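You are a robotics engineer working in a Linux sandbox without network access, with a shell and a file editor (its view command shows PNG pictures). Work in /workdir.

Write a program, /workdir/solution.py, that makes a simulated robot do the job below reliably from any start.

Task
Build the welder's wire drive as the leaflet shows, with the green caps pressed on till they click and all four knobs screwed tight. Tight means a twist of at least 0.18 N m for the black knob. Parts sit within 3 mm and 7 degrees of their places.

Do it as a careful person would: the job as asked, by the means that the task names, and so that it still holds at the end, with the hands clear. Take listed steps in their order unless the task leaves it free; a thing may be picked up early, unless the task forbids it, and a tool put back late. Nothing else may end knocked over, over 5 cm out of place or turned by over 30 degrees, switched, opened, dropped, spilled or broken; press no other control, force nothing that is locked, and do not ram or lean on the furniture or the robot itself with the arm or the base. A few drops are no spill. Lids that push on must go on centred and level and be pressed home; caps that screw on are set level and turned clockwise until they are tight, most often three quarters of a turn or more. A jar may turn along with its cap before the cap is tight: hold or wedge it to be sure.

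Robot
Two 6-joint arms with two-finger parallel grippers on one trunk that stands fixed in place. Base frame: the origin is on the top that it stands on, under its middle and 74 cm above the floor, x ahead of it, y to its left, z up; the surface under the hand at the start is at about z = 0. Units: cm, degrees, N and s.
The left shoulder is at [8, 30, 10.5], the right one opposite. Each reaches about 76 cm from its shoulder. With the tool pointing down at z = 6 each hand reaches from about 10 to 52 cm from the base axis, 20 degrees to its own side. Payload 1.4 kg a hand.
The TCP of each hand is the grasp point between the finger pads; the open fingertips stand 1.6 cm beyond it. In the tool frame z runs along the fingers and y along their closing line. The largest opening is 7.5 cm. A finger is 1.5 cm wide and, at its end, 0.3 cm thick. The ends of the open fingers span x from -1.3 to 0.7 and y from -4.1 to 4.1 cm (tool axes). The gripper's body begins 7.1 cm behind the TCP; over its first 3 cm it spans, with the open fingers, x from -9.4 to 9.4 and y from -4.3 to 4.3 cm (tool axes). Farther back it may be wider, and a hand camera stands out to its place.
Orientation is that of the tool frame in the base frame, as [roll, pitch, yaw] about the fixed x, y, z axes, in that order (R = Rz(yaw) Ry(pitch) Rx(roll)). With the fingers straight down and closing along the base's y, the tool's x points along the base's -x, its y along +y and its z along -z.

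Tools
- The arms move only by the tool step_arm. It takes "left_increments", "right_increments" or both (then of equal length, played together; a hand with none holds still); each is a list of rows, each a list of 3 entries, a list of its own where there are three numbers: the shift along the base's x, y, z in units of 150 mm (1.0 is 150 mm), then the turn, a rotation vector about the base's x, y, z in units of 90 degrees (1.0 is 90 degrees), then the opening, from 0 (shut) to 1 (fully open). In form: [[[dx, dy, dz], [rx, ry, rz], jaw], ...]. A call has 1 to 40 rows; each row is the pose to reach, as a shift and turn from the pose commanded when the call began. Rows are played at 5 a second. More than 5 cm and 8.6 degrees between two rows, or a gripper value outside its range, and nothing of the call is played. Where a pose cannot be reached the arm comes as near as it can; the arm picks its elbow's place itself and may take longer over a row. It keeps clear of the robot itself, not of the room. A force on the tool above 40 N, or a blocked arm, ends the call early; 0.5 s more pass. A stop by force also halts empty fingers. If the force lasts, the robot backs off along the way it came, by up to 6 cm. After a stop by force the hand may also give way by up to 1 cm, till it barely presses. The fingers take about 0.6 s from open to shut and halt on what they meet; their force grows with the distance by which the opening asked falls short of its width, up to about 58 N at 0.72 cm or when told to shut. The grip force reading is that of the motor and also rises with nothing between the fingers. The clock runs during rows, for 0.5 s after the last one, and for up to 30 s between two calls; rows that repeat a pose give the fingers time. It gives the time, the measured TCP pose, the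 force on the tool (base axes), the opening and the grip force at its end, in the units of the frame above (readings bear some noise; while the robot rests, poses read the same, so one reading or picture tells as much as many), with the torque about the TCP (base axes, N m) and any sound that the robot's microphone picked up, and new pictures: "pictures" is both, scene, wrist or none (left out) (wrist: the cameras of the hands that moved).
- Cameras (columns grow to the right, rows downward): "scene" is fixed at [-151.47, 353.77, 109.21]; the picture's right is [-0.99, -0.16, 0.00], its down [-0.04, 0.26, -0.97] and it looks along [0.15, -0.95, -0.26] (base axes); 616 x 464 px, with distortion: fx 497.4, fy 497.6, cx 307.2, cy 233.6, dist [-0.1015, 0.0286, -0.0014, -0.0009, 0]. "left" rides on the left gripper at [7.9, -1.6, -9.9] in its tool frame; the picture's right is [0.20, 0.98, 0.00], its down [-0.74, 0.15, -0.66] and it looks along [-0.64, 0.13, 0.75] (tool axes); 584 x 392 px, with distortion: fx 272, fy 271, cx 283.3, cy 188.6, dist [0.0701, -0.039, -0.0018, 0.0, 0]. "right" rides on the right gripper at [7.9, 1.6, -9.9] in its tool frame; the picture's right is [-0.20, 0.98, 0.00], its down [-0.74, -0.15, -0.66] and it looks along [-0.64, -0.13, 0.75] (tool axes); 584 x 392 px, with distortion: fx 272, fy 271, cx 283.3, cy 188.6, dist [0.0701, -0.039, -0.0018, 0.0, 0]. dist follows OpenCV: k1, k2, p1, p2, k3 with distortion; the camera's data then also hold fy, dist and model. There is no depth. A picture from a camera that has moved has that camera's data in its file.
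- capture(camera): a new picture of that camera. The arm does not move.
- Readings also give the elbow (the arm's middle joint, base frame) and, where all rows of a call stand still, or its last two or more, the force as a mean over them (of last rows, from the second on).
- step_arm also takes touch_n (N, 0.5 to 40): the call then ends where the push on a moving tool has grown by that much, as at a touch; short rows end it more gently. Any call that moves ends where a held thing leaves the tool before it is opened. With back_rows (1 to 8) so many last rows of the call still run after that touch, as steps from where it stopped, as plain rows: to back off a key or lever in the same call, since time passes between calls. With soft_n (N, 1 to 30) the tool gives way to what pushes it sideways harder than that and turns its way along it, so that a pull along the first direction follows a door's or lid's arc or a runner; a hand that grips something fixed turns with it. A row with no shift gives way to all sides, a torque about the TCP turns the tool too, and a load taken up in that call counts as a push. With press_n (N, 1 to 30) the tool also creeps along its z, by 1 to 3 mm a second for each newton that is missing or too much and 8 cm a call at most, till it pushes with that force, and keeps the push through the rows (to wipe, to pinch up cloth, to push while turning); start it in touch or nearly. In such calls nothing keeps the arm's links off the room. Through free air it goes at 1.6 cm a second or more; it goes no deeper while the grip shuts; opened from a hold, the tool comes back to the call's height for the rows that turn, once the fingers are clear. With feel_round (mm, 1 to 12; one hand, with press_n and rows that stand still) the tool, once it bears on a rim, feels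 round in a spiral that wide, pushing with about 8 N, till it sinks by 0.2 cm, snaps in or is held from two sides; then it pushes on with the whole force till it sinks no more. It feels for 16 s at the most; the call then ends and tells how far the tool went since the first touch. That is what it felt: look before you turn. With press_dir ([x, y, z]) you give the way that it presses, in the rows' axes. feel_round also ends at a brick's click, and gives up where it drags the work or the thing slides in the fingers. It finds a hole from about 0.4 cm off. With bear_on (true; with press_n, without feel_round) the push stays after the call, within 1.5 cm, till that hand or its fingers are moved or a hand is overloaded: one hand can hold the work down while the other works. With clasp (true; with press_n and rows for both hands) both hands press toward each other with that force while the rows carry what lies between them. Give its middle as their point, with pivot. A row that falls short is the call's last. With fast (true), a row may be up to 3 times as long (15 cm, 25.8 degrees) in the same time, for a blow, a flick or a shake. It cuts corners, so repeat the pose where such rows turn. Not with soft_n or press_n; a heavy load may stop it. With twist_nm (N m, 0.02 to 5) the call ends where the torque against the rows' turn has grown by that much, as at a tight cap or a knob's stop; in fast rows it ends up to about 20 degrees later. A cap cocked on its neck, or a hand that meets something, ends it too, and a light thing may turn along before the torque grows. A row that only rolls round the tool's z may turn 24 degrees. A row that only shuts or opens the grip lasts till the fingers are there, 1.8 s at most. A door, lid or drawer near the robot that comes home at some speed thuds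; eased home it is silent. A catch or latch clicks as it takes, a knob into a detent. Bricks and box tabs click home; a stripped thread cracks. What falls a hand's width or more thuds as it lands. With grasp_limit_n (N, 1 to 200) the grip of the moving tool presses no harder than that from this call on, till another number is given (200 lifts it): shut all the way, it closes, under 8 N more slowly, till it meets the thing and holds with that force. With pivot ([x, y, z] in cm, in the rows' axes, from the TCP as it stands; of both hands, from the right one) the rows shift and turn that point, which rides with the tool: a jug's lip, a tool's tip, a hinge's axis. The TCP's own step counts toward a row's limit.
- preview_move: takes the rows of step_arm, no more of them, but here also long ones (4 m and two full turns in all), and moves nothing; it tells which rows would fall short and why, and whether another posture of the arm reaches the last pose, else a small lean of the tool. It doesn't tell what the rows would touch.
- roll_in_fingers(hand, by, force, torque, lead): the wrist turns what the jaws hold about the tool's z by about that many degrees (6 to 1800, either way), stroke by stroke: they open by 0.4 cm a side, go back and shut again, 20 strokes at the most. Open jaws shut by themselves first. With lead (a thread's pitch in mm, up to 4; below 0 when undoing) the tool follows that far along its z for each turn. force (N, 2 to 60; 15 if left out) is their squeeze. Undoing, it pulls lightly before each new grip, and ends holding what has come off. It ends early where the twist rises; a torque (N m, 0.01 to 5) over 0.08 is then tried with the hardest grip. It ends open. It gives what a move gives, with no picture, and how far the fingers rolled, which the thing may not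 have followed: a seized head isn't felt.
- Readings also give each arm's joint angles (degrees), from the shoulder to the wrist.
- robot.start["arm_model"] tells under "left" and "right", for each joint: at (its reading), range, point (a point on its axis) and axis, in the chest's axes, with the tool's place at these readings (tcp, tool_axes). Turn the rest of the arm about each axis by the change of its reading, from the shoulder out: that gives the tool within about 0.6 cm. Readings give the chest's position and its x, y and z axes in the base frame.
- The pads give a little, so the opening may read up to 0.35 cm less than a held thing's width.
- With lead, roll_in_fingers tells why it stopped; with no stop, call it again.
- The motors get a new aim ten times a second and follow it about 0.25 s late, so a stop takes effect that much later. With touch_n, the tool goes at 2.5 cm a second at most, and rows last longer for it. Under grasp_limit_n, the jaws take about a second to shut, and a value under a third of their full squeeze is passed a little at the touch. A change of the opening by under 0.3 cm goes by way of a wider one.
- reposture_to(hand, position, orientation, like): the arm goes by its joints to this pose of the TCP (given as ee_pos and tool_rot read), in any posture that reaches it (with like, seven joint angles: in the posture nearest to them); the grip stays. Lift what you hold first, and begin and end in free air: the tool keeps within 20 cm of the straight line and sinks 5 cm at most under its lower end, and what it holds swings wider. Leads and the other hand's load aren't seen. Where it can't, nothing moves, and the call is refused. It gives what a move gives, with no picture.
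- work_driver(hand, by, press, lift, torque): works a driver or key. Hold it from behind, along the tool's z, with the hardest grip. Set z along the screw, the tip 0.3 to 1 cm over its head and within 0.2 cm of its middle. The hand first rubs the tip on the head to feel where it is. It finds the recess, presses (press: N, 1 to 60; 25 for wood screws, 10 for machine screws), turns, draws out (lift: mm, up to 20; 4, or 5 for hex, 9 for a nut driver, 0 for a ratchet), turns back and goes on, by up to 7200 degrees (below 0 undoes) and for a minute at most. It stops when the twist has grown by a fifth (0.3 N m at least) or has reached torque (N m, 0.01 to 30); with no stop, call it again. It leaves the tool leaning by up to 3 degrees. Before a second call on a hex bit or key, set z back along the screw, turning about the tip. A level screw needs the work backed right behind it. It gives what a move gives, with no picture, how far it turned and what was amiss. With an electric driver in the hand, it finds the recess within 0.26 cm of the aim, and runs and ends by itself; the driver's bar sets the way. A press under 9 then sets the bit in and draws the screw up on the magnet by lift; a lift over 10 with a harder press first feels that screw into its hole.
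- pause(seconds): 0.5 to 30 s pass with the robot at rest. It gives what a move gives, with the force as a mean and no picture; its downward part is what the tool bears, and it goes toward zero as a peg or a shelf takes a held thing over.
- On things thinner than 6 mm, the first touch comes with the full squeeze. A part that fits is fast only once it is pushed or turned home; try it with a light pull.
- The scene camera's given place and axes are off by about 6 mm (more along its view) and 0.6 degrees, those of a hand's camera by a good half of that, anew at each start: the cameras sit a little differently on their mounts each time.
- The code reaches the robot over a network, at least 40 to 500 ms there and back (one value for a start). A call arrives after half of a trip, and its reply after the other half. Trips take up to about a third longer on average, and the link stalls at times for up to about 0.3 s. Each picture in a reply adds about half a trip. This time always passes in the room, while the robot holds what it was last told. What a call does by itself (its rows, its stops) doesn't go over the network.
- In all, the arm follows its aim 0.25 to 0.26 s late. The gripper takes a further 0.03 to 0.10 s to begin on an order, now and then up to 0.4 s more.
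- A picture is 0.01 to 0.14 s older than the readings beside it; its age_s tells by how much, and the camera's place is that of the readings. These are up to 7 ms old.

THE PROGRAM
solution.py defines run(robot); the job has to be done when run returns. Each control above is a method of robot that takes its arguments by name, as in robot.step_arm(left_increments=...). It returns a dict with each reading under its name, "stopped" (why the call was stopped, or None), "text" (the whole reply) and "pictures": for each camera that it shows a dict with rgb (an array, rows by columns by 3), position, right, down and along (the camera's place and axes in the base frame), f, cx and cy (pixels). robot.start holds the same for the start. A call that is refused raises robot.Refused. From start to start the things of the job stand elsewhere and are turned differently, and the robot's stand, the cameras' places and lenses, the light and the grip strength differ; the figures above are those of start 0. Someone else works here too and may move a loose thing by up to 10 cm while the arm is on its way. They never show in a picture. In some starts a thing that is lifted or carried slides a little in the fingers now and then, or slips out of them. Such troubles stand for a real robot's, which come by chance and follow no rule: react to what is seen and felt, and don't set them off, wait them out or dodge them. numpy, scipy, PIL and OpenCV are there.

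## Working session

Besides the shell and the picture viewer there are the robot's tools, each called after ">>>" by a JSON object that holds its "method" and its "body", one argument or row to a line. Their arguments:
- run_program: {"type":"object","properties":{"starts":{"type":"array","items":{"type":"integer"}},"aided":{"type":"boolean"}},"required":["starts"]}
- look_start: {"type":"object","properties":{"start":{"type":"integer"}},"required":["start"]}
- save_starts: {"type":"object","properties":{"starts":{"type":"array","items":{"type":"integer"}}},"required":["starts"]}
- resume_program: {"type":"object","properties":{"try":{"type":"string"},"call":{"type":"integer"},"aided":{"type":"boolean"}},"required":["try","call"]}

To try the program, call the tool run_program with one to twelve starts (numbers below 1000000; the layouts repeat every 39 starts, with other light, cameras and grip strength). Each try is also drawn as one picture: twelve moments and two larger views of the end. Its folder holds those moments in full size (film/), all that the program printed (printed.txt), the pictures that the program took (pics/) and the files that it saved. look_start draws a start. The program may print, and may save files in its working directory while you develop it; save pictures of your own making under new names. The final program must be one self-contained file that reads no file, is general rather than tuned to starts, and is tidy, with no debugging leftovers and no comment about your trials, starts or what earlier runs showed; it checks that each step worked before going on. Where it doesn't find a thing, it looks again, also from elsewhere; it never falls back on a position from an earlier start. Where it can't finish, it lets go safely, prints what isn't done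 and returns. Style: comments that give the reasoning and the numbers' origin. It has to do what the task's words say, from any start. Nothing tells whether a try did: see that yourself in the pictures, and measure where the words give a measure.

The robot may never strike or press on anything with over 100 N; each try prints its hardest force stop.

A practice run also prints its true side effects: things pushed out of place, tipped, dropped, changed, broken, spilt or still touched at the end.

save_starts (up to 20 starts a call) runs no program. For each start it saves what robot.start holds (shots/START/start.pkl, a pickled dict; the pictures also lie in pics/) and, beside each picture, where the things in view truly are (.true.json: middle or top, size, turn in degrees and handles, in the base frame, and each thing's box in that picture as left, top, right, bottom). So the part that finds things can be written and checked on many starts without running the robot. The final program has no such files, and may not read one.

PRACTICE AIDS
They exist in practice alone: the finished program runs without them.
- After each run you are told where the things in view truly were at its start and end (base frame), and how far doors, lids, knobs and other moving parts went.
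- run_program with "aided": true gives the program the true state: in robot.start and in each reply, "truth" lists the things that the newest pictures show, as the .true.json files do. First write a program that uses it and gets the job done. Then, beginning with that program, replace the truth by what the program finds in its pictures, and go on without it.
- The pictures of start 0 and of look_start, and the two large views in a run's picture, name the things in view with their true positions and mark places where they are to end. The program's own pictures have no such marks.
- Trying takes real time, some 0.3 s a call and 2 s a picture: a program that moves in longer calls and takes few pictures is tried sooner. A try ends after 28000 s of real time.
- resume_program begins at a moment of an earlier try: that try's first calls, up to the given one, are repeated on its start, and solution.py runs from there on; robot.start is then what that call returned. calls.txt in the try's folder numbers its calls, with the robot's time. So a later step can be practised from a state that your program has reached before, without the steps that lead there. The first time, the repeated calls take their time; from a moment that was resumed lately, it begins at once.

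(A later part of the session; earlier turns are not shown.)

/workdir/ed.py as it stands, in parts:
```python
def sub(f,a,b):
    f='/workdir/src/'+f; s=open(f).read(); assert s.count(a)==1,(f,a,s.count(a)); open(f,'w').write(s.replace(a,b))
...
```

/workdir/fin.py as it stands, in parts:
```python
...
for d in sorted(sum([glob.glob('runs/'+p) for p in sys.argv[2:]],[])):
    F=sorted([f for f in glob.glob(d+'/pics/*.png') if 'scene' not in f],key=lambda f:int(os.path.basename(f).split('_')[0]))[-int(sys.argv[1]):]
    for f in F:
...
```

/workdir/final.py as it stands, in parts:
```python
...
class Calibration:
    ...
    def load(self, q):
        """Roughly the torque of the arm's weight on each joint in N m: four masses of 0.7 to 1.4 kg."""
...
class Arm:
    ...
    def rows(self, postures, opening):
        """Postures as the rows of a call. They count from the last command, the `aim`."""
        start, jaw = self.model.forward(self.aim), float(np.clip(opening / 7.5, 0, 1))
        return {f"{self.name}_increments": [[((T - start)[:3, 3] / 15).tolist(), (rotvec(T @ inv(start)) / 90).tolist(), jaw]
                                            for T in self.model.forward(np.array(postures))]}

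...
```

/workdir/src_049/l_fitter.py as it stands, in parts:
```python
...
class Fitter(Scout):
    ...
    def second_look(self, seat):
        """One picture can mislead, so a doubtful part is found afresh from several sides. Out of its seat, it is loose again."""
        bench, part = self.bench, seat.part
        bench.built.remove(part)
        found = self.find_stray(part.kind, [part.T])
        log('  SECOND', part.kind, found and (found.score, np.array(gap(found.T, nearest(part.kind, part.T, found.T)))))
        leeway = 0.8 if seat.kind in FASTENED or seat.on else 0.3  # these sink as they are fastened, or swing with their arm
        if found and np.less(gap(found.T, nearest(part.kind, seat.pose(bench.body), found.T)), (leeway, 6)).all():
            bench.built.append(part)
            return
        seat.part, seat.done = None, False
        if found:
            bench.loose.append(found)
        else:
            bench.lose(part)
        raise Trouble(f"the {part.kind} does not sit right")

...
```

```bash
cd /workdir && cat src/i_grasps.py
```

```text
# ----------------------------------------------------------------------------
# Planning: how to hold a part, and by way of which places on the table it gets to its seat.
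# ----------------------------------------------------------------------------
HOVER = 4.5  # the hand waits this far behind a grasp, where its camera sees the whole part
LIFT = 1.2  # a part waits this far above its post or frame
HOP = 2.0  # the cost of picking a part up once more; all other costs are weighed against this


def backed(tool, distance):
    return shifted(tool, -distance * tool[..., :3, 2])


class Holds:
    """All holds in which only the pads touch a kind of part. Each is the tool's pose in the part's frame."""

    def __init__(self, kind):
        found = []
        for point, line, width, (x, depth), risk in PINCHES[kind] + [(*pinch, (0, 0.35), 3) for pinch in MAKESHIFTS.get(kind, [])]:
            balls = np.vstack([hand_balls(width + extra) for extra in (0.3, 1.5)])
            for y, pitch in itertools.product([line, -line][:1 + (len(likenesses(kind)) == 1)], np.arange(0, 360, 7.5)):
                z = rot(y, pitch) @ (np.cross(y, X) if y[2] else -Z)
                hold = pose(np.c_[np.cross(y, z), y, z], point) @ pose(None, (-x, 0, depth - TIP))
                if (SHAPES[kind].distance(apply(hold, balls[:, :3])) > balls[:, 3]).all():
                    found.append((hold, width, risk, balls))
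        self.poses, self.widths, self.risks, balls = map(np.array, zip(*found))
        self.grasps = likenesses(kind)[:, None] @ self.poses
        ups = (rests(kind)[:, None, None] @ self.grasps)[..., 2, :]
        heights = np.einsum("rlhi,hbi->rlhb", ups[..., :3], balls[..., :3]) + ups[..., 3:]
        self.above_table = (heights > 1.3 * balls[..., 3]).all(-1)
        # A part let go with a tilt of up to 15 degrees falls into its rest, so one hold can stand in for its neighbours.
        y, z = self.poses[:, :3, 1], self.poses[:, :3, 2]
        tilts = np.degrees(np.arccos(np.clip(z @ z.T, -1, 1)))
        self.swaps = np.where((y @ y.T > 0.99) & (self.risks == self.risks[:, None]) & (tilts < 16), (tilts / 9) ** 2, np.inf)


holds = functools.lru_cache(maxsize=None)(Holds)


def tightness(slack):
    """The cost of having only this share of the room that is wanted."""
    return np.where(slack > 0.1, np.maximum(1.6 / (abs(slack) + 0.1) - 0.5, 0), np.inf)


def awkwardness(arm, tools, lift, hover):
    """The cost of tool poses for the nearness of joint limits and for a stretched elbow, on the way there too."""
    postures = arm.calibration.inverse(np.array([tools, shifted(tools, lift * Z), backed(tools, hover)]), rough=True)
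    return tightness(arm.model.margin(postures).min(0) / 11) + (np.maximum(STRETCHED - postures[..., 2].min(0), 0) / 9) ** 2


def strain(arm, tools, lift, fussy=False):
    """That, and the cost of their lean and their reach."""
    lean = np.degrees(np.arccos(np.clip(-tools[..., 2, 2], -1, 1))) / 47  # a little beyond this the camera grazes the table
    far = np.maximum(np.linalg.norm(tools[..., :2, 3] - arm.base[:2], axis=-1) - 35, 0) / 25
    return awkwardness(arm, tools, lift, HOVER * (not fussy)) + lean ** 8 + (lean ** 2 + far ** 2) * (1 + 5 * fussy)


def crowding(bench, arm, tools, opening, part, hover=0.0):
    """The cost of tool poses for the nearness of other things and of mishaps, and whether the robot might refuse each.

    The hand's corners stand out of its balls, so coarser balls want more room.
    """
    points, radii = arm.bulk(arm.calibration.inverse(tools), round(opening, 1))
    if hover:  # on the way down the blades stay in their own track, but the rest of the hand does not
        points = np.hstack([points] + [points[:, radii > 1.3] - way * tools[:, None, :3, 2] for way in (hover / 2, hover)])
        radii = np.r_[radii, np.tile(radii[radii > 1.3], 2)]
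    room = bench.clearance(points, part, reach=7) - bench.caution * (radii + np.minimum(0.3 * radii, 0.35))
    own = np.min([own_room(bench, arm, arm.calibration.inverse(backed(tools, way)), round(opening)) for way in {0, hover}], 0)
    sunk = np.maximum((1.3 * radii - bench.floor.above_ground(points, margin=0.5)) * (1 + radii), 0).max(1)
    shy = sum(5 * np.exp(-np.sum(((tools - tool) * [1.6, 1.6, 1.6, 0.3]) ** 2, (1, 2))) for tool in bench.mishaps)
    return (tightness((room / np.minimum(0.2 + 0.25 * radii, 0.7)).min(1)) + tightness(np.maximum(own - 0.5, 0.13 + own / 20))
            + np.where(sunk < 0.9 / bench.caution ** 2, 7 * sunk, np.inf) + shy), own < 1.5


def stance(bench, arm, part, T, hold, width, lift, fussy=False):
    """The cost, tool pose and opening of the best way to have a part at the pose T in this hold."""
    tools, hover = T @ likenesses(part.kind) @ hold, HOVER * (not fussy)
    costs, options = strain(arm, tools, lift, fussy), []
    tools, costs = tools[costs < np.inf], costs[costs < np.inf]
    for extra, risk in ([(0.6, 0)] if fussy else [(1.5, 0), (0.8, 1.2)]) if len(tools) else []:
        crowded, doubtful = crowding(bench, arm, tools, width + extra, part, hover)
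        options += zip(costs + risk + crowded, tools, itertools.repeat(width + extra), doubtful)
    for cost, tool, opening, doubtful in sorted(options, key=lambda option: option[0]):
        if cost < np.inf and (not doubtful or arm.may_pass([backed(tool, way) for way in np.linspace(hover, 0, 5)], opening)):
            return cost, tool, opening
    return np.inf, None, None


def stroke(bench, arms, knob, opening):
    """The arm that can turn a knob farthest in one go, and its tool poses, clockwise. Far out, a slight lean helps."""
    # With the tips 3.1 cm above the plate, the pads cover the knob's lobes all its way down.
    pinch, options = apply(bench.body, apply(inv(bench.body), knob.middle) * [1, 1, 0] + 3.5 * Z), []
    for arm, lean in itertools.product(arms, (0, 2, 4, 6)):
        tools = pose(rot(unit(np.cross(pinch - arm.base, Z)), lean), pinch) @ spins(-8, -360) @ pose(DOWN, (TIP - 0.4) * Z)
        free = arm.model.margin(arm.calibration.inverse(tools)) > 3
        if free.any():
            free &= crowding(bench, arm, tools, opening - 0.4, knob)[0] < np.inf
            order = np.roll(np.arange(len(free)), -np.argmin(free))
            longest = max(np.split(order, np.flatnonzero(~free[order])), key=len)[1:]
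            options.append((len(longest) * (1 - lean / 9), arm, tools[longest]))
    merit, arm, tools = max(options, key=lambda option: option[0], default=(0, None, None))
    if merit < 2.5:
        raise Trouble("no hand can turn the knob")
    return arm, tools


def raking(bench, arms, part):
    """How best to drag a part 5 cm into the open with shut fingertips: the arm, its tool pose on the part, and the way. Or None."""
    column, ways, tips = part.middle + box([0], [0], np.arange(-2, 3, 0.1)), circle(5, 0, 16)[:-1], hand_balls(0)[:4, :3]
    top = column[part.shape.distance(apply(inv(part.T), column)) < 0.05][-1]
    paths = part.middle + ways[:, None] * np.array([[0.5], [1], [1.5]])
    snags = np.maximum(part.shape.radius + 3 - bench.clearance(paths, part, reach=7), 0)
    snags += np.maximum(bench.floor.board[cell_of(paths)] + part.shape.radius, 0) * (bench.level(part) == 0)
    leans = box(range(-70, 41, 10), range(-30, 31, 15), range(-105, 106, 15))
    turns, options = Rotation.from_euler("YXZ", leans, degrees=True).as_matrix() @ DOWN, []
    for arm in arms:
        # The lowest corner of the tips goes on the part's middle, where most parts have a bore for it to catch in.
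        tools = np.array([pose(R, top - min(tips @ R.T, key=lambda tip: tip[2] + 0.2 * norm(tip - tips.mean(0) @ R.T)) + 0.2 * Z)
                          for R in rot(Z, heading(top - arm.base)) @ turns])
        drawbacks = snags.mean(1) + abs(np.linalg.norm(top + ways - arm.base, axis=1) - 35) / 2
        for way, drawback in sorted(zip(ways, drawbacks - drawbacks.mean()), key=lambda pair: pair[1])[:3]:
            costs = np.maximum(*(awkwardness(arm, shifted(tools, by), 1.5, HOVER) for by in (0, way))) + (1 + tools[:, 2, 2]) * 4
            if len(able := tools[costs < np.inf]):
                crowded, doubtful = crowding(bench, arm, able, 0, part, HOVER)
                costs = costs[costs < np.inf] + crowded + crowding(bench, arm, shifted(able, way), 0, part)[0] + drawback
                options += [(cost, arm, tool, way) for cost, tool in zip(costs[~doubtful], able[~doubtful]) if cost < np.inf]
    log('raking', len(options))
    return min(options, key=lambda option: option[0])[1:] if options else None


def places(bench, arms, part):
    """Poses in which a part could be set down on free, even ground near each arm and between them, with their rests."""
    floor, radius = bench.floor, part.shape.radius
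    even = (abs(floor.board) > radius + 1.5) & (depth_in(floor.unknown) < -radius - 2) & (CELLS[..., 0] > 10)
    cells = (CELLS + BOARD_HEIGHT * (floor.board > 0)[..., None] * Z)[::5, ::5][even[::5, ::5]]
    room = np.min([bench.clearance(cells + z * Z, part, reach=10) for z in (1, 6)], 0)
    awkward = [np.maximum(abs(np.linalg.norm(cells - arm.base, axis=1) - 30) - 5, 0) / 3 for arm in arms]
    spots = []
    for drawback in awkward + [sum(awkward)]:
        merit = np.minimum(room, 9) - drawback - 99 * (room < radius + 2)
        for _ in range(3 if len(cells) else 0):
            spots.append(np.argmax(merit))
            merit[np.linalg.norm(cells - cells[spots[-1]], axis=1) < 9] -= 20
    found = [(pose(None, cells[spot]) @ spin @ rest, n) for spot in set(spots) for n, rest in enumerate(rests(part.kind))
             for spin in spins(360 if part.kind in ROUND and abs(rest[2, 2]) > 0.9 else 45)]
    return [np.array(column) for column in zip(*found)] if found else (np.zeros((0, 4, 4)), np.zeros(0, int))


def least_strain(arms, kind, poses, allowed, lift, fussy=False):
    """The strain of the best likeness, for each pose of a part, each arm and each hold."""
    grasps = holds(kind).grasps
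    at, like, hold = np.nonzero(allowed & (np.einsum("pi,lhi->plh", poses[:, 2, :3], grasps[..., :3, 2]) < -0.48))
    costs = np.full((len(poses), len(arms), grasps.shape[1]), np.inf)
    for n, arm in enumerate(arms):
        np.minimum.at(costs[:, n], (at, hold), strain(arm, poses[at] @ grasps[like, hold], lift, fussy))
    return costs


class Route:
    """The cheapest way of a part to its seat, or with no seat just into a hand.

    Stops on the table pass it to the other hand or set it upright. The first hop is made by `arm`, which opens to
    `opening` and takes the part in `hold`, where it is `width` wide. It lets go at the pose `drop`, where the part
    then has the pose `stop`. Both are None if there is no stop.
    """

    def __init__(self, bench, arms, part, seat):
        self.bench, self.arms, self.part, self.seat, self.stances = bench, arms, part, seat, {}
        self.difficulty = np.inf  # the cost of the first grasp alone
        # The measured height is less sure than that the part lies on the table or on a board.
        bottom = apply(part.T, part.shape.corners)[:, 2].min()
        level = bottom if bottom > 2.2 else bench.level(part)
        # The nodes: the seat, where the part lies, and then the stops.
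        self.poses = np.array([seat.pose(bench.body) if seat else part.T, shifted(part.T, (level - bottom) * Z)])
        self.costs, risks = least_strain(arms, part.kind, self.poses, True, 1), holds(part.kind).risks
        self.costs[0] = least_strain(arms, part.kind, self.poses[:1], risks < 3, seat.entry + LIFT, fussy=True) if seat else 0
        self.cost = self.solve()
        if seat and self.cost >= self.costs[0].min() + self.costs[1].min() + 2 * HOP + 0.5:
            poses, numbers = places(bench, arms, part)
            self.poses = np.vstack([self.poses, poses])
            self.costs = np.vstack([self.costs, least_strain(arms, part.kind, poses, holds(part.kind).above_table[numbers], 3)])
            self.cost = self.solve()

    @property
    def too_hard(self):
        """Whether the part had better be raked out first. Each time that has not helped, a harder grasp is dared."""
        return self.difficulty > (6 + 3 * self.bench.misses["rake"]) * HOP and not self.part.on_body

    def stance(self, node, arm, hold):
        if node == 0 and not self.seat:
            return 0, None, None
        held, lift = holds(self.part.kind), self.seat.entry + LIFT if node == 0 else 1 if node == 1 else 3
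        return stance(self.bench, self.arms[arm], self.part, self.poses[node], held.poses[hold], held.widths[hold], lift, node == 0)

    def solve(self):
        """Find the best way by strain alone, add the crowding along it, which is slow to reckon, and repeat until it stays best."""
        held = holds(self.part.kind)
        missed = np.array([self.bench.misses[self.part.kind, width] for width in held.widths]) ** 2
        detours = np.linalg.norm(self.poses[:, None, :3, 3] - self.poses[:2, :3, 3], axis=2).sum(1) / 100
        for _ in range(600):
            value = np.full(len(self.poses), np.inf)
            seating = self.costs[0] + 3 * held.risks * bool(self.seat)
            for _ in range(5):
                arriving = self.costs + value[:, None, None]
                arriving[1] = np.inf
                stopping = arriving.min(0)[:, None] + held.swaps
                leaving = self.costs + np.minimum(seating, stopping.min(2)) + held.risks + HOP + detours[:, None, None]
                leaving[1] += missed
                value[1:] = leaving[1:].min((1, 2))
            if value[1] == np.inf:
                break
            way, node = [], 1
            while node and len(way) < 10:
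                arm, hold = np.unravel_index(leaving[node].argmin(), leaving[node].shape)
                swap = stopping[arm, hold].argmin()
                direct = seating[arm, hold] <= stopping[arm, hold, swap]
                way += [(node, arm, hold), (0, arm, hold) if direct else (arriving[:, arm, swap].argmin(), arm, swap)]
                node = way[-1][0]
            if all(key in self.stances for key in way):
                (_, arm, hold), (node, _, _) = way[:2]
                self.arm, self.width = self.arms[arm], held.widths[hold]
                self.difficulty, tool, self.opening = self.stances[way[0]]
                self.hold = inv(self.poses[1]) @ tool
                self.stop, self.drop = (self.poses[node], self.stances[way[1]][1]) if node else (None, None)
                return value[1]
            for key in [key for key in way if key not in self.stances]:
                self.stances[key] = self.stance(*key)
                self.costs[key] = self.stances[key][0]
                if self.costs[key] == np.inf:
                    break
        return np.inf
```

```bash
cd /workdir && cat runs/047_start167/printed.txt | cut -c1-220 | head -30; ls runs/047_start167; cut -c1-200 runs/047_start167/log.txt | head -70; grep -n "def rake" -A28 src/l_fitter.py; grep -n "def own_room" -A32 src/*.py | cut -d: -f2- | cut -c1-170; grep -n "def may_pass" -A22 src/e_arm.py
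```

```text
EXC dev limit
calls.txt
film
film.png
log.txt
map.png
pics
printed.txt
rec.pkl
solution.py
state_674.4.pkl
state_722.0.pkl
state_771.8.pkl
state_824.9.pkl
state_918.3.pkl
state_969.5.pkl
0 674s c1 SURVEY ['right'] [] 5 0
0 674s c1 STATE 674.4 call 0
2 722s c33 TROUBLE there is no way to take the cap
2 722s c33 STATE 722.0 call 211
4 772s c66 raking 0
4 772s c66 TROUBLE there is no way to take the cap
4 772s c66 STATE 771.8 call 462
7 825s c97 raking 0
7 825s c97 TROUBLE there is no way to take the cap
7 825s c97 STATE 824.9 call 737
7 825s c97 search cap
9 832s c98 search cap
11 838s c99 search cap
17 905s c132 approach cap [ 14.1  -37.41   0.67] 0 right cost 37.2 lean 39 score 7.5 [0.08 1.44] True 
22 912s c132   at grasp [ 0.21  0.05 -0.57]
23 913s c132    >> None | right hand out of reach, approached as far as the arm can: row 3 (row 3: the arm would meet the robot's body; short by 0.8 cm and 1.0 degrees)
27 918s c132 TROUBLE the fingers missed the cap
27 918s c132 STATE 918.3 call 1090
29 970s c163 raking 0
29 970s c163 TROUBLE there is no way to take the cap
29 970s c163 STATE 969.5 call 1398
29 970s c163 search cap
33 1008s c191 raking 0
33 1008s c191 TROUBLE there is no way to take the cap
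33 1008s c191 Traceback (most recent call last):
  File "solution.py", line 2584, in run
    try: s.build(); print('ALL DONE')
         ~~~~~~~^^
  File "solution.py", line 2479, in build
    save_state(self)
    ~~~~~~~~~~^^^^^^
  File "solution.py", line 2560, in save_state
    b=s.bench; parts=b.loose+b.built; SPY.pace()
                                      ~~~~~~~~^^
  File "solution.py", line 2536, in pace
    if s.last['time']-s.r.start['time']>LIMIT or open('log.txt').read().count('TROUBLE')>TROUBLES: raise RuntimeError('dev limit')
                                                                                                   ^^^^^^^^^^^^^^^^^^^^^^^^^^^^^^^
RuntimeError: dev limit

33 1008s c191 END 15
54:    def rake(self, part, arm, tool, way):
55-        """Drag a part that is hard to take, with the shut fingertips bearing on it with about 5 N."""
56-        before = part.middle
57-        self.look_closely(arm, part, tool, 0.1)
58-        log('rake', part.kind, before, part.middle - before, true_error(self, part))
59-        if norm(part.middle - before) > 2:
60-            raise Trouble(f"the {part.kind} is not where it was")
61-        tool = shifted(tool, part.middle - before)
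62-        if arm.reach(shifted(tool, 0.7 * Z), 0.15) and arm.shift(-(1.2 + arm.height_doubt) * Z):
63-            log('  on it', arm.tool[:3, 3] - tool[:3, 3], arm.reading('wrist_force'))
64-            arm.shift(way)
65-            log('  raked', arm.tool[:3, 3] - tool[:3, 3], arm.reading('wrist_force'))
66-            part.T = shifted(part.T, way / 2)
67-        else:
68-            self.bench.mishaps.append(tool)
69-        arm.slide(shifted(backed(arm.tool, HOVER - 1), Z))
70-        self.bench.lose(part)
71-        self.bench.notice(arm, arm.look())
72-
73-    def pick(self, part, route, grasp):
74-        """Take a part and lift it. The fingers' width tells whether they have it; the pads give by up to 0.35 cm."""
75-        arm = route.arm
76-        if arm.reach(backed(grasp, 1.8), 0.25):
77-            arm.reach(grasp, 0.13)
78-        short = apply(inv(grasp), arm.tool[:3, 3])
79-        log('  at grasp', short)
80-        # The tips are to stop 0.3 cm above the table, so they may meet it first. They would spring if they shut bearing on it.
81-        reached = norm(short * [1, 1, 0.6]) < 1.35 - self.bench.caution + self.bench.misses[part.kind, route.width] / 20
82-        if reached and short[2] < -0.25:
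20:def own_room(bench, arm, postures, width):
src/h_ways.py-21-    """The clearance from the rest of the robot, which it guards by its readings. The sizes are fitted to its refusals."""
src/h_ways.py-22-    points, radii = arm.balls(postures, width + 1.2, as_read=True)
src/h_ways.py-23-    trunk, sizes = trunk_balls(bench.arms[arm is bench.arms[0]])
, :4], np.broadcast_to(trunk, (len(points), *trunk.shape))])
HAND, HAND:len(radii) - COARSE:3, -COARSE:0]  # a third of the fine finger balls will do
src/h_ways.py-26-    apart = np.array([cdist(one[moving], other) for one, other in zip(points, rest)])
, radii[moving] < 0.8, 4:12] += 1.0  # it lets the fingers' blades come that much nearer to the arms' feet
4], sizes]).min((1, 2))
src/h_ways.py-29-
src/h_ways.py-30-

src/h_ways.py-32-    """The least clearance of the arm, and of what it holds, in each posture."""
src/h_ways.py-33-    points, radii = arm.bulk(postures, round(width))

:5])
src/h_ways.py-36-        points, radii = np.hstack([points, load]), np.r_[radii, np.zeros(load.shape[1])]
src/h_ways.py-37-    room = np.minimum(bench.clearance(points, reach=8), bench.floor.above_ground(points)) - radii
src/h_ways.py-38-    return np.minimum(room.min(1), own_room(bench, arm, postures, round(width)) + 0.5)
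src/h_ways.py-39-
src/h_ways.py-40-

src/h_ways.py-42-    """The corners of a short way to a posture that keeps `room` from everything, except near its ends.
src/h_ways.py-43-
src/h_ways.py-44-    The wrist cannot keep the fingers upright high above the table, so the way rises at the shoulder.
src/h_ways.py-45-    """
src/h_ways.py-46-    start, rise = arm.aim, -np.eye(6)[1]
src/h_ways.py-47-    ways = [[start + a * rise, end + b * rise, end] for a, b in sorted(itertools.product((0, 7, 15, 26), repeat=2), key=sum)]

src/h_ways.py-49-        ways.append([start + a * rise, *(np.r_[q[0], drawn_in, 90, q[5] / 2] for q in (start, end)), end + b * rise, end])
src/h_ways.py-50-    shortfalls = []

src/h_ways.py-52-        postures = np.vstack([np.linspace(a, b, int(abs((b - a) / [3, 3, 3, 6, 6, 12]).max()) + 2)
173:    def may_pass(self, tools, opening):
174-        """Ask the robot whether it would let the tool through a few poses. Three rows before them lead there in free air."""
175-        def passes():
176-            with contextlib.suppress(self.link.robot.Refused):
177-                return not re.match("[^(]*[4-9]", self.link.robot.preview_move(**self.rows([*lead, *way], opening))["text"])
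178-
179-        way = self.calibration.inverse(np.array(tools))
180-        lead = np.linspace(self.aim, [way[0, 0], 0, 100, 70, 90, way[0, 5]], 4)[1:]
181-        answer = passes()
182-        # It answers for the fingers as they stand, so they are set first where that might change the answer.
183-        if self.held or (opening - self.width if answer else self.width - opening) < 0.3:
184-            return answer
185-        return self.grip(opening) and passes()
186-
187-    def play(self, postures, opening=None, **options):
188-        """Play postures, and tell whether all were played."""
189-        self.opening = self.opening if opening is None else opening
190-        for first in range(0, len(postures), 40):
191-            batch = np.array(postures[first:first + 40])
192-            reply = self.link.call("step_arm", **self.rows(batch, self.opening), **options)
193-            if reply["stopped"] or "out of reach" in reply["text"]:
194-                self.aim = self.joints
195-                return False
```

```bash
cd /workdir && cat src/x_dev.py | cut -c1-260; ls src; cat mk.sh; cat src/x_full.py; ls -t *.py | head -20; python - <<'E'
import json,glob
for f in glob.glob('shots/11/pics/*.true.json'):
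    d=json.load(open(f))
    for t in (d if isinstance(d,list) else d.get('things',d)):
        if 'cap' in str(t): print(f,str(t)[:200])
E
```

```text
import pickle, time, os, traceback
NAME={'white drive gear':'gear','brass pinion':'pinion','grooved steel roller':'steel','black pressure roller':'roller','green axle cap':'cap','black knob':'knob','blue pressure arm':'arm','red tensioner':'tensioner','yellow wire guide':'yellow','orange middle
np.set_printoptions(precision=2,suppress=True,linewidth=200)
cv2.setNumThreads(1)
class Spy:
    """records calls, pictures and truth"""
    def __init__(s,robot):
        s.r=robot; s.start=robot.start; s.Refused=robot.Refused; s.f=open('rec.pkl','wb'); s.txt=open('log.txt','w',buffering=1); s.n=0; s.last=robot.start; s.truth=robot.start.get('truth'); s.npic=0
        pickle.dump(('start',{},robot.start),s.f)
    def __getattr__(s,name):
        def call(**kw):
            o=getattr(s.r,name)(**kw)
            if name=='preview_move': s.asked=s.__dict__.get('asked',0)+1; return o
            s.n+=1; s.truth=o.get('truth') or s.truth
            for t in o.get('truth') or []:
                if t['name']=='wire drive body': s.by=t['centre'][1]
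            if name!='capture': s.last=o
            else: s.npic+=1
            c=dict(o); c['pictures']={h:{**p,'rgb':cv2.imencode('.png',p['rgb'],[cv2.IMWRITE_PNG_COMPRESSION,1])[1]} for h,p in (o.get('pictures') or {}).items()}
            pickle.dump((name,kw,c),s.f); s.f.flush()
            extra=[l for l in o['text'].split('\n') if not l.startswith(('left_','right_','head pan','time','chest','left joints','right joints','stops so far','stopped in row'))]
            if name!='capture' and (extra or o['stopped']): log('   >>',o['stopped'],'|',' | '.join(extra))
            return o
        return call
    def pace(s):
        s.t0=s.__dict__.get('t0',time.time())
        if s.last['time']-s.r.start['time']>LIMIT or open('log.txt').read().count('TROUBLE')>TROUBLES: raise RuntimeError('dev limit')
    def note(s,tag,data): pickle.dump(('note',tag,data),s.f)
def log(*a): print(f"{SPY.n} {SPY.last['time']:.0f}s c{time.process_time():.0f}",*a,file=SPY.txt)
def spy(robot):
    global SPY
    SPY=Spy(robot); old=Bench.notice
    def notice(self,arm,view,*a,**k):
        r=old(self,arm,view,*a,**k)
        SPY.note('notice',dict(n=SPY.n,h=arm.name,camera=view.camera,mount=arm.mount,w=arm.width,body=self.body,stands=[x.calibration.stand for x in self.arms],loose=[(p.kind,p.T,p.distance,p.score) for p in self.loose],built=[(p.kind,p.T) for p in self.built]
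        return r
    Bench.notice=notice
    return SPY
def save_map(bench,name='map.png'):
    f=bench.floor; im=np.zeros((*f.bare.shape,3),'uint8'); im[f.bare]=(70,110,70); im[f.board>0]=(80,140,180); im[f.blocked>0]=(90,90,90); im[f.tall>0]=(60,60,140); im[f.beyond>0]=(30,30,60); im[f.leaflet>0]=(160,60,160)
    for sh,T in bench.things(): im[cells_round(apply(T,sh.corners))]=(255,255,255)
    cv2.imwrite(name,im[70:][::-1,::-1])
def true_error(s,part):
    """true minus believed middle in body frame"""
    tr=SPY.truth or []
    c=[t for t in tr if NAME.get(t['name'])==part.kind]
    if not c or 'by' not in SPY.__dict__: return ''
    m=apply(pose(None,(31.75,SPY.by,6.2))@inv(s.bench.body),part.middle); t=min(c,key=lambda t:norm(t['centre']-m))
    return f"TRUE {t['centre']-m} tilt {t['tilt']} yaw {t['yaw']}" if norm(t['centre']-m)<4 else ''
def save_state(s):
    b=s.bench; parts=b.loose+b.built; SPY.pace()
    if any(a.held for a in b.arms): return
    d=dict(body=b.body,floor=b.floor.__dict__,parts=[p.__dict__ for p in parts],nloose=len(b.loose),seats=[(parts.index(x.part) if x.part else None,x.done,x.T) for x in s.seats],used=[a.name for a in s.arms],by=SPY.__dict__.get('by'),mishaps=b.mishaps,n=SPY.n,
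           arms=[dict(casts=a.casts,mount=a.mount,state=a.calibration.state,sightings=a.calibration.sightings,aim=a.aim,opening=a.opening) for a in b.arms],start={k:v for k,v in SPY.first.items()})
    d['start']['pictures']={h:d['start']['pictures'][h] for h in ('left','right')}
    import gzip; pickle.dump(d,gzip.open(f"state_{SPY.last['time']:.1f}.pkl",'wb',1)); log('STATE',SPY.last['time'],'call',SPY.n+SPY.__dict__.get('asked',0))
def restore(s,d):
    b=s.bench; b.body=d['body']; b.floor.__dict__.update(d['floor']); parts=[Part('gear',None) for p in d['parts']]; b.mishaps=d['mishaps']; s.link.clicks=d.get('clicks',0)
    for p,x in zip(parts,d['parts']): p.__dict__.update(x)
    b.loose,b.built=parts[:d['nloose']],parts[d['nloose']:]
    for x,(n,done,T) in zip(s.seats,d['seats']): x.part,x.done,x.T=None if n is None else parts[n],done,T
    for a,x in zip(b.arms,d['arms']): a.mount,a.aim,a.opening=x['mount'],x['aim'],x['opening']; a.calibration.sightings=x['sightings']; a.casts=x.get('casts',a.casts); a.calibration.adopt(x['state'])
    s.arms=[a for n in d['used'] for a in b.arms if a.name==n]
def make(robot,cls):
    """a new job, or one restored from the saved state that fits the resumed moment"""
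    import glob,gzip
    r=spy(robot); SPY.first=robot.start
    if robot.start['time']<1: return cls(r)
    now=robot.start; F=glob.glob(f"../*_{os.getcwd().split('_')[-1]}/state_*.pkl"); d=pickle.load(gzip.open(min(F,key=lambda f:(round(abs(float(f.split('_')[-1][:-4])+.05-now['time']),1),-os.path.getmtime(f))))); r.start=SPY.first=d['start']; s=cls(r); s.link.
    if d['by'] is not None: SPY.by=d['by']
    restore(s,d); return s
a_geom.py
b_shape.py
c_models.py
d_view.py
e_arm.py
f_find.py
g_bench.py
g_strays.py
h_ways.py
i_grasps.py
j_job.py
k_seats.py
l_fitter.py
m_run.py
x_basic.py
x_dev.py
x_drop.py
x_far.py
x_full.py
x_guard.py
x_prev.py
x_prev2.py
x_prev3.py
x_probe.py
x_rub.py
x_run10.py
x_run11.py
x_run12.py
x_run13.py
x_run8.py
x_run9.py
x_survey.py
#!/bin/sh
cd /workdir; (printf "import os\nos.environ['OMP_NUM_THREADS']=os.environ['OPENBLAS_NUM_THREADS']='1'\n"; cat src/[a-w]_*.py src/x_dev.py "$@") > solution.py
LIMIT,TROUBLES=5000,24
def run(robot):
    s=make(robot,Job)
    try: s.build(); print('ALL DONE')
    except Exception as e: log(traceback.format_exc()); print('EXC',e)
    save_map(s.bench); log('END',sum(x.done for x in s.seats)); s.withdraw()
final_049.py
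solution.py
final.py
t94.py
t93.py
fin.py
dev.py
t92.py
t91.py
t90.py
t89.py
t88.py
t87.py
t86.py
t85.py
t84.py
t83.py
t82.py
t75.py
t81.py
```

```bash
cd /workdir && for r in 042 043 044 045 046; do echo == $r; grep -v -E "STATE|File|\^|~|Runtime|Traceback|save_state|try:|b=s|if s.last|^$" runs/${r}_start167/log.txt | cut -c1-200 | head -22; done; cat src/x_guard.py | cut -c1-240; sed -n 1,20p src/h_ways.py
```

```text
== 042
0 674s c2 SURVEY ['right'] [] 5 0
2 706s c21 TROUBLE there is no way to take the cap
4 745s c41 approach cap [ 13.93 -37.18   0.67] 0 right cost 22.4 lean 25 score 12.5 [0.29 0.02] False TRUE [ 0.05 -0.    0.03] tilt 0 yaw 16.0
5 746s c41    >> None | right hand out of reach, approached as far as the arm can: row 2 (row 2: the arm would meet the robot's body; short by 0.9 cm and 0.0 degrees)
5 746s c41   at grasp [ 0.05 -0.14 -3.9 ]
8 750s c41 TROUBLE the fingers missed the cap
10 782s c61 TROUBLE there is no way to take the cap
10 782s c61 search cap
14 819s c77 approach cap [ 14.07 -37.18   0.66] 0 right cost 18.6 lean 19 score 9.8 [0.38 0.04] True TRUE [-0.1  -0.    0.04] tilt 0 yaw 16.0
15 821s c77    >> None | right hand out of reach, approached as far as the arm can: row 3 (row 3: the arm would meet the robot's body; short by 0.8 cm and 0.0 degrees)
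15 821s c77   at grasp [-0.03  0.12 -2.7 ]
18 824s c77 TROUBLE the fingers missed the cap
20 857s c99 TROUBLE there is no way to take the cap
22 896s c121 approach cap [ 13.9  -37.21   0.69] 0 right cost 30.6 lean 28 score 13.9 [0.18 1.03] False TRUE [0.07 0.03 0.01] tilt 0 yaw 16.0
24 899s c121    >> None | right hand out of reach, approached as far as the arm can: row 1 (row 1: the arm would meet the robot's body; short by 0.9 cm and 0.0 degrees)
24 899s c121   at grasp [-0.24 -0.23 -3.41]
26 901s c121    >> None | right hand out of reach, approached as far as the arm can: row 1 (row 1: the arm would meet the robot's body; short by 0.4 cm and 1.0 degrees)
27 902s c121 TROUBLE the fingers missed the cap
27 902s c121 search cap
31 944s c142 approach cap [ 14.05 -37.42   0.65] 0 right cost 53.7 lean 38 score 7.2 [0.1  0.66] True TRUE [-0.07  0.24  0.05] tilt 0 yaw 16.0
34 948s c142    >> None | right hand out of reach, approached as far as the arm can: row 3 (row 3: the arm would meet the robot's body; short by 0.9 cm and 0.0 degrees)
34 948s c142   at grasp [ 0.02 -0.16 -1.16]
== 043
== 044
0 674s c1 SURVEY ['right'] [] 5 0
100 801s c22 TROUBLE there is no way to take the cap
213 944s c45 raking cost 8.0 lean 31 [-42. -13. 145.  72.  85. -97.] [ 3.54 -3.54  0.  ] 33
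215 953s c45 rake cap [ 14.21 -37.18   0.64] [-0.16 -0.02 -0.01] True 
216 955s c45    >> None | right hand out of reach, approached as far as the arm can: row 4 (row 4: the arm would meet the robot's body; short by 0.5 cm and 0.0 degrees)
339 1109s c68 raking cost 13.3 lean 48 [-45.   8. 138.  72. 113.  69.] [-0. -5.  0.] 2
341 1116s c69 rake cap [ 14.02 -37.31   0.65] [0. 0. 0.] False 
341 1116s c69 TROUBLE the cap is not where it was
341 1116s c69 END 15
== 045
0 674s c1 SURVEY ['right'] [] 5 0
2 704s c18 TROUBLE there is no way to take the cap
6 738s c37 raking cost 8.0 lean 31 [-42. -13. 145.  72.  85. -97.] [ 3.54 -3.54  0.  ] 33
8 748s c38 rake cap [ 14.21 -37.18   0.64] [-0.16 -0.   -0.  ] 
9 750s c38    >> None | right hand out of reach, approached as far as the arm can: row 4 (row 4: the arm would meet the robot's body; short by 0.4 cm and 0.0 degrees)
11 752s c38   on it 0.15 [-0.19  0.1  -0.51] [2.5, -1.2, 10.9]
12 755s c38   raked [ 3.41 -3.04 -1.46] [-1.2, 2.5, 0.3]
20 792s c59 raking cost 8.8 lean 40 [ -44.   -8.  144.   76.   80. -109.] [ 3.54 -3.54  0.  ] 34
22 798s c60 TROUBLE the cap is not where it was
25 841s c76 raking cost 10.3 lean 41 [ -54.   -1.  140.   74.   84. -103.] [-0. -5.  0.] 84
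27 850s c77 rake cap [ 13.64 -38.16   0.51] [0.15 1.07 0.09] 
28 853s c77    >> None | right hand out of reach, approached as far as the arm can: row 5 (row 5: the arm would meet the robot's body; short by 1.2 cm and 0.0 degrees)
29 854s c77    >> None | right hand out of reach, approached as far as the arm can: row 1 (row 1: the arm would meet the robot's body; short by 0.8 cm and 1.0 degrees)
30 854s c77    >> None | right hand out of reach, approached as far as the arm can: row 1 (row 1: the arm would meet the robot's body; short by 0.7 cm and 1.0 degrees)
31 855s c77    >> None | right hand out of reach, approached as far as the arm can: row 1 (row 1: the arm would meet the robot's body; short by 0.6 cm and 1.0 degrees)
32 856s c77    >> None | right hand out of reach, approached as far as the arm can: row 1 (row 1: the arm would meet the robot's body; short by 0.6 cm and 1.0 degrees)
33 857s c77    >> None | right hand out of reach, approached as far as the arm can: row 1 (row 1: the arm would meet the robot's body; short by 0.4 cm and 1.0 degrees)
38 893s c96    >> None | right hand out of reach, approached as far as the arm can: row 2 (row 2: the arm would meet the robot's body; short by 0.6 cm and 5.0 degrees)
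41 901s c100 TROUBLE there is no way to take the cap
46 942s c121 TROUBLE there is no way to take the cap
49 978s c142 TROUBLE there is no way to take the cap
49 978s c142 END 15
== 046
LIMIT,TROUBLES=3000,8
def run(robot):
    s=make(robot,Job); a=s.arms[0]; b=s.bench; cap=min([p for p in b.loose if p.kind=='cap'],key=lambda p:norm(p.middle-a.base)); rng=np.random.default_rng(0); out=[]
    s.travel(a,PARK,2.1); b.caution=0.7
    def ask(T,op):
        way=a.calibration.inverse(np.array([backed(T,7),T])); lead=np.linspace(a.aim,[way[0,0],0,100,70,90,way[0,5]],4)[1:]
        try: return SPY.preview_move(**a.rows([*lead,*way],op))['text']
        except SPY.Refused as e: return 'REF '+str(e)
    P=[]
    while len(P)<500:
        V=rng.uniform((-55,-30,0.3,-0.5,0.05,0),(55,30,1.15,0.62,0.35,360),(300,6)); Ts=[]
        for pitch,tilt,h,x,depth,yaw in V:
            y=rot(X,tilt)@Y; z=rot(y,pitch)@np.cross(y,X); Ts.append(cap.T@pose(rot(Z,yaw))@pose(np.c_[np.cross(y,z),y,z],h*Z)@pose(None,(-x,0,depth-TIP)))
        Ts=np.array(Ts); k=a.model.margin(a.calibration.inverse(np.array([Ts,backed(Ts,7)]))).min(0)>1; Ts,V=Ts[k],V[k]
        own=own_room(b,a,a.calibration.inverse(Ts),2); k=(crowding(b,a,Ts,2.1,cap)[0]<np.inf)&(own>-0.4)
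        P+=list(zip(Ts[k],V[k],own[k]))
    for T,v,own in P[:500]: out.append((2.1,v,T,own,ask(T,2.1)))
    ok=[o for o in out if 'short' not in o[4]][:80]
    a.grip(2.6)
    for o in ok: out.append((2.6,*o[1:4],ask(o[2],2.6)))
    pickle.dump((cap.middle,out),open('guard.pkl','wb'))


# ----------------------------------------------------------------------------
# Planning: ways through free air, and places to look from.
# ----------------------------------------------------------------------------
PARK = np.array([0, -29, 84, 50, 90, 0.0])  # joint angles with the hand high up and drawn in
STRETCHED = 40  # with the elbow straighter than this, the calibration is off by a cm or more


@functools.lru_cache(maxsize=None)
def trunk_balls(other):
    """The feet of the arms and of the mast between them, that mast, and the other arm, which is parked whenever this one works."""
    feet = np.vstack([box([x], side * other.model.base[1] + np.array([-y, y]), [z])
                      for side in (1, -1) for x, y, z in ((6, 6.9, 3), (2.6, 4.4, 0.5))] + [circle(1.3, 1.7, 4)])
    mast = box([-1.5], [0], np.arange(7, 60, 4))
    points, radii = other.balls(PARK, 7, as_read=True)
    return np.vstack([feet, mast, points[radii > 1]]), np.r_[[4.4] * len(feet), [3.9] * len(mast), radii[radii > 1] + 1.5]


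def own_room(bench, arm, postures, width):
```

```bash
cd /workdir && sed -n 120,280p src/e_arm.py; sed -n 1,110p src/l_fitter.py
```

```text
    def fingers(self, view, margin=0.08):
        """The gripper as it blocks this view."""
        return gripper(round(self.width, 1), self.mirror), view.camera @ inv(self.mount), margin

    def blockers(self, view):
        return [self.fingers(view)] + ([(self.held.shape, self.held.T, 0.1)] if self.held else [])

    def view_of(self, picture, camera):
        """The mat fills much of most pictures, so its colour tells this camera's cast."""
        view = View(picture, camera, np.median(self.casts or [0.0], 0))
        mat = opened(view.colours(False) == MAT, 6)
        if mat.mean() > 0.05:
            self.casts.append(view.cast + np.median(view.ratios[mat], 0) - COLOURS[MAT])
        return view

    def find_mount(self, picture):
        """Find where the camera truly sits on the hand from the fingers' outline in its picture."""
        view, shape = self.view_of(picture, self.mount), gripper(round(self.width, 2), self.mirror)
        match = view.fit(shape, np.eye(4), spread_of(0.3, 0.2, shape.middle - view.eye))
        self.mounts.append((match.support, inv(match.T) @ self.mount))
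        self.mount = max(self.mounts, key=lambda found: found[0])[1]
        return view.seen_from(self.tool @ self.mount)

    def picture(self):
        return self.link.robot.capture(camera=self.name)["pictures"][self.name]

    def look(self):
        self.view = self.view_of(self.picture(), self.tool @ self.mount)
        return self.view

    def balls(self, q, width, as_read=False):
        """The centres and radii of balls that make up the arm: one for its foot, five for the upper arm, then the rest."""
        frames = self.model.frames(q if as_read else q + self.calibration.offsets)
        stand, tool = (np.eye(4), self.model.forward(q)) if as_read else (self.calibration.stand, self.calibration.forward(q))
        joints = np.stack([apply(stand @ frames[n], self.model.points[n]) for n in range(5)], -2)
        along, hand = np.r_[0, np.arange(1, 3, 0.2), 3, 3.5, 4], hand_balls(width, self.mirror)
        links = np.maximum(1 - abs(along[:, None] - np.arange(5)), 0) @ joints
        radii = np.interp(along, (0, 1, 1.2, 1.4, 1.6, 2.8, 3), (5.0, 4.6, 4.0, 4.0, 3.3, 3.2, 4.0))
        return np.concatenate([links, apply(tool, hand[:, :3])], -2), np.r_[radii, hand[:, 3]]

    def bulk(self, q, width):
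        """The balls that have to keep off the room. The links bulge to 5.5 cm at their motors."""
        points, radii = self.balls(q, width)
        radii[:HAND] = 5.5
        return points[..., ELBOW:, :], radii[ELBOW:]

    def rows(self, postures, opening):
        """Postures as the rows of a call. They count from the last command, the `aim`."""
        start, jaw = self.model.forward(self.aim), float(np.clip(opening / 7.5, 0, 1))
        return {f"{self.name}_increments": [[((T - start)[:3, 3] / 15).tolist(), (rotvec(T @ inv(start)) / 90).tolist(), jaw]
                                            for T in self.model.forward(np.array(postures))]}

    def may_pass(self, tools, opening):
        """Ask the robot whether it would let the tool through a few poses. Three rows before them lead there in free air."""
        def passes():
            with contextlib.suppress(self.link.robot.Refused):
                return not re.match("[^(]*[4-9]", self.link.robot.preview_move(**self.rows([*lead, *way], opening))["text"])

        way = self.calibration.inverse(np.array(tools))
        lead = np.linspace(self.aim, [way[0, 0], 0, 100, 70, 90, way[0, 5]], 4)[1:]
        answer = passes()
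        # It answers for the fingers as they stand, so they are set first where that might change the answer.
        if self.held or (opening - self.width if answer else self.width - opening) < 0.3:
            return answer
        return self.grip(opening) and passes()

    def play(self, postures, opening=None, **options):
        """Play postures, and tell whether all were played."""
        self.opening = self.opening if opening is None else opening
        for first in range(0, len(postures), 40):
            batch = np.array(postures[first:first + 40])
            reply = self.link.call("step_arm", **self.rows(batch, self.opening), **options)
            if reply["stopped"] or "out of reach" in reply["text"]:
                self.aim = self.joints
                return False
            self.aim = batch[-1]
        return True

    def follow(self, corners, opening=None):
        """Go through these postures on straight lines in joint space, within the limits of a row."""
        postures, start = [], self.aim
        for end in corners:
            poses = self.model.forward(np.linspace(start, end, 9))
            count = int(8 * max(max(np.divide(gap(A, B), (4.0, 7.5))) for A, B in zip(poses, poses[1:]))) + 1
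            postures += list(np.linspace(start, end, count + 1)[1:])
            start = end
        whole = self.play(postures + postures[-1:] * max(5 - len(postures), 1), opening)
        for _ in range(4):
            if abs(self.joints - self.aim).max() > 3:  # it has been pushed aside, and has yet to swing back
                self.play([self.aim] * 5)
        # No reading gives the command, but in free air a joint comes to rest within 1.3 degrees of it.
        self.aim = np.clip(self.aim, self.joints - 1.3, self.joints + 1.3)
        return whole

    def slide(self, T, step=1.0, rest=0, **options):
        """Go to T on a straight line, so many cm a row, and stay there for `rest` rows."""
        start = self.calibration.forward(self.aim)
        count = int(max(np.divide(gap(start, T), (step, 6.0)))) + 1
        poses = np.array([blend(start, T, min(n / count, 1)) for n in range(1, count + rest + 1)])
        postures = list(itertools.takewhile(lambda q: self.model.margin(q) > -2, self.calibration.inverse(poses)))
        return self.play(postures, **options) and len(postures) == len(poses)

    def shift(self, by, step=0.4, **options):
        """Move the command by so much, into whatever may be in the way."""
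        return self.slide(shifted(self.calibration.forward(self.aim), by), step, **options)

    def rub(self):
        """Rub with about 3 N on what the tool bears on, along a growing seven-pointed star. Tells whether it sank in."""
        start, middle, swing = self.tool, -0.65 * Z, 0.6
        for n in range(16):
            way, radius = rot(Z, 1080 / 7 * n) @ X, 0.17 + 0.015 * n
            self.slide(shifted(start, middle + swing * way), 0.25)
            went = self.tool[:3, 3] - start[:3, 3]
            log('    rub', f'{swing:.2f} {went @ way:.2f}', went, rotvec(self.tool @ inv(start)), self.reading('wrist_force'))
            if went[2] < -0.25:
                return True
            # Friction shortens the strokes and the soft wrist slants them, so the command learns to make up for both.
            swing = np.clip(swing + 0.5 * (radius - went @ way), 0.4, 1.3)
            middle = np.clip(middle - 0.25 * went * [1, 1, 0], -0.65, 0.65)
        return False

    def reach(self, T, tolerance=0.1):
        """Go to T, and work off what friction leaves of the way. More than 1.5 cm in all is not friction."""
        whole, added = self.slide(T, rest=1), 0
        gain = np.clip((self.joints[2] - 10) / 60, 0.35, 1)  # a stretched arm ends each call some mm off by chance alone
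        for n in range(10):
            short = T[:3, 3] - self.tool[:3, 3]
            added += gain * short
            if not whole or norm(short) < tolerance + 0.03 * max(n - 2, 0) or norm(added) > 1.5:
                break
            whole = self.play([self.aim + gain * (self.calibration.inverse(T) - self.joints)] * 2)
        return whole

    def raised(self, q, height):
        """The posture with the tool lifted from the shoulder, which no limit of the wrist can hinder."""
        return q - np.degrees(height / norm(self.model.forward(q)[:2, 3] - self.model.base[:2])) * np.eye(6)[1]

    def grip(self, opening, **options):
        return self.play([self.aim], opening, **options)


class Link:
    """The robot, its newest readings, and how many caps it has heard click on and not pop off again."""

    def __init__(self, robot):
        self.robot, self.reply, self.clicks = robot, robot.start, 0

    def call(self, control, **arguments):
        try:
            self.reply = getattr(self.robot, control)(**arguments)
        except self.robot.Refused as refusal:
            raise Trouble(f"{control} was refused: {refusal}") from refusal
        heard = " ".join(re.findall("heard:.*", self.reply["text"]))
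        self.clicks += len(re.findall("snap|click", heard)) - heard.count("pop")
        return self.reply


# ----------------------------------------------------------------------------
# Handling the parts.
# ----------------------------------------------------------------------------
GRIP = 40  # N; at this the pads slip on a knob at about 0.4 N m, which spares its thread
KNOB_OPENING = 3.7


class Fitter(Scout):
    def route(self, part, seat):
        return Route(self.bench, self.arms, part, seat)

    @contextlib.contextmanager
    def attempt(self, tool):
        """If the work inside goes wrong, later plans shy away from this tool pose."""
        try:
            yield
        except Trouble:
            self.bench.mishaps.append(tool)
            raise

    def look_closely(self, arm, part, tool, opening):
        """Bring a hand to just behind this pose, and measure anew how a loose part lies."""
        bench, kind, before = self.bench, part.kind, part.T
        with self.attempt(tool):
            self.travel(arm, arm.calibration.inverse(backed(tool, HOVER)), opening)
            view = arm.look()
            if not part.on_body:
                bench.notice(arm, view, anew=part)
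            if part.T is before:  # glare or neighbours spoil its colour, so its edges have to do
                match = bench.measure(arm, view, part)
                if match.support > (0.3 if part.on_body else 0.5) and part in bench.loose:
                    part.T = match.T
                else:
                    bench.lose(part)
            if part.T is before or part.kind != kind:
                raise Trouble(f"the {kind} is not where it was")

    def approach(self, part, seat, route):
        """Look at a part until it lies as the plan took it to. Gives the route and the grasp."""
        for n in range(4):
            if route.cost == np.inf or n and route.too_hard:
                raise Trouble(f"there is no way to take the {part.kind}")
            planned = part.T @ route.hold
            self.look_closely(route.arm, part, planned, route.opening)
            grasp = min(part.T @ likenesses(part.kind) @ route.hold, key=lambda tool: gap(tool, planned)[1])
            log('approach', part.kind, part.middle, part.rest, route.arm.name, f'cost {route.cost:.1f} lean {angle(grasp[:3, 2], -Z):.0f} score {part.score:.1f}', np.array(gap(grasp, planned)), route.stop is not None, true_error(self, part))
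            if np.less(gap(grasp, planned), (0.9 + 0.1 * n, 10 + 3 * n)).all():
                return route, grasp
            route = self.route(part, seat)
        raise Trouble(f"the {part.kind} looks different each time")

    def rake(self, part, arm, tool, way):
        """Drag a part that is hard to take, with the shut fingertips bearing on it with about 5 N."""
        before = part.middle
        self.look_closely(arm, part, tool, 0.1)
        log('rake', part.kind, before, part.middle - before, true_error(self, part))
        if norm(part.middle - before) > 2:
            raise Trouble(f"the {part.kind} is not where it was")
        tool = shifted(tool, part.middle - before)
        if arm.reach(shifted(tool, 0.7 * Z), 0.15) and arm.shift(-(1.2 + arm.height_doubt) * Z):
            log('  on it', arm.tool[:3, 3] - tool[:3, 3], arm.reading('wrist_force'))
            arm.shift(way)
            log('  raked', arm.tool[:3, 3] - tool[:3, 3], arm.reading('wrist_force'))
            part.T = shifted(part.T, way / 2)
        else:
            self.bench.mishaps.append(tool)
        arm.slide(shifted(backed(arm.tool, HOVER - 1), Z))
        self.bench.lose(part)
        self.bench.notice(arm, arm.look())

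    def pick(self, part, route, grasp):
        """Take a part and lift it. The fingers' width tells whether they have it; the pads give by up to 0.35 cm."""
        arm = route.arm
        if arm.reach(backed(grasp, 1.8), 0.25):
            arm.reach(grasp, 0.13)
        short = apply(inv(grasp), arm.tool[:3, 3])
        log('  at grasp', short)
        # The tips are to stop 0.3 cm above the table, so they may meet it first. They would spring if they shut bearing on it.
        reached = norm(short * [1, 1, 0.6]) < 1.35 - self.bench.caution + self.bench.misses[part.kind, route.width] / 20
        if reached and short[2] < -0.25:
            arm.slide(arm.tool)
        if reached:
            arm.grip(0, grasp_limit_n=GRIP)
        if not reached or not -0.7 < arm.width - route.width < 0.3 or part.on_body and self.stays_down(arm):
            self.bench.misses[part.kind, route.width] += 1
            arm.grip(route.opening)
            arm.slide(backed(grasp, HOVER))
            arm.follow([arm.raised(arm.aim, 2.5)])
            raise Trouble(f"the fingers missed the {part.kind}")
        arm.held, arm.hold = part, inv(part.T) @ grasp @ pose(None, apply(inv(grasp), arm.tool[:3, 3]) * [1, 0, 1])
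        self.bench.loose.remove(part)
        self.bench.misses.clear()
        arm.slide(shifted(grasp, max(PLATE_HEIGHT + POST_TOP + 0.6 - part.T[2, 3], 1.5) * Z) if part.on_body
                  else shifted(backed(grasp, HOVER - 1.5), 1.5 * Z))
        self.measure_hold(arm, arm.look(), first=True)

    def measure_hold(self, arm, view, first=False, lowered=False):
        """Fit the part in the fingers: as it was, as if it had slid and turned between the pads, and at first also upside down."""
        part, T, doubt = arm.held, inv(arm.hold), 0.2 if first else 0.08
        around = [(shape, arm.mount @ inv(view.camera) @ at, -0.05) for shape, at in self.bench.things() if lowered]
        view = view.seen_from(arm.mount)
        spin = spread_of(0, 1, T[:3, :3] @ part.shape.middle)[:, 3:] @ T[:3, 2] * (7 if part.kind in ROUND else 10 * doubt)
        guesses = [(way, spread_of((doubt, 0.04, doubt), 3 * doubt)) for way in either_way_up(part.kind, T)[:1 + first]]
        guesses.append((T, spread_of((0.5, 0.04, 0.5), (1.5, 15, 1.5))))
        matches = [view.fit(part.shape, guess, np.c_[spread, spin], [arm.fingers(view), *around]) for guess, spread in guesses]
        lead = 0.14 if lowered else 0.08  # what more freedom alone can gain, among the edges of a seat or in the open
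        match = max(matches, key=lambda match: match.support + lead * (match is matches[0]))
        log('  hold', f'w {arm.width:.2f} sup', np.array([m.support for m in matches]), apply(match.T, part.shape.middle) - apply(T, part.shape.middle), rotvec(match.T @ inv(T)))
```

```bash
cd /workdir && python - <<'E'
from ed import *
sub('l_fitter.py','seat.part, seat.done = None, False\n','seat.part, seat.done, seat.turns = None, False, 0.0\n')
E
grep -n "seat.part\b.*= \|seat.part =" src/l_fitter.py | head; cat > sheet.py <<'E'
"""sheet.py run a b [step]: thumbnails of the pictures a..b of a run"""
import sys,glob,cv2,numpy as np,os
d='runs/'+sys.argv[1]
F=sorted([f for f in glob.glob(d+'/pics/*.png') if 'scene' not in f],key=lambda f:int(os.path.basename(f).split('_')[0]))
print(len(F)); rows=[]
for i in range(*map(int,sys.argv[2:])):
    im=cv2.resize((255*(cv2.imread(F[i])/255.)**.75).astype('uint8')[::-1,::-1][60:360,100:500],(200,150),interpolation=cv2.INTER_AREA); cv2.putText(im,f"{i}",(2,14),0,.5,(0,0,255),2); rows.append(im)
while len(rows)%8: rows.append(0*rows[0])
cv2.imwrite('pics/s.png',np.vstack([np.hstack(rows[i:i+8]) for i in range(0,len(rows),8)]))
E
python sheet.py 049_start233 108 156
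```

```text
279:            seat.part, seat.done = part, seat.kind not in FASTENED
313:        seat.part, seat.done, seat.turns = None, False, 0.0
397:        seat.part.T = shifted(seat.part.T, (THREAD_END - THREAD_START) * Z)
154
Traceback (most recent call last):
  File "/workdir/sheet.py", line 7, in <module>
    im=cv2.resize((255*(cv2.imread(F[i])/255.)**.75).astype('uint8')[::-1,::-1][60:360,100:500],(200,150),interpolation=cv2.INTER_AREA); cv2.putText(im,f"{i}",(2,14),0,.5,(0,0,255),2); rows.append(im)
                                   ~^^^
IndexError: list index out of range
```

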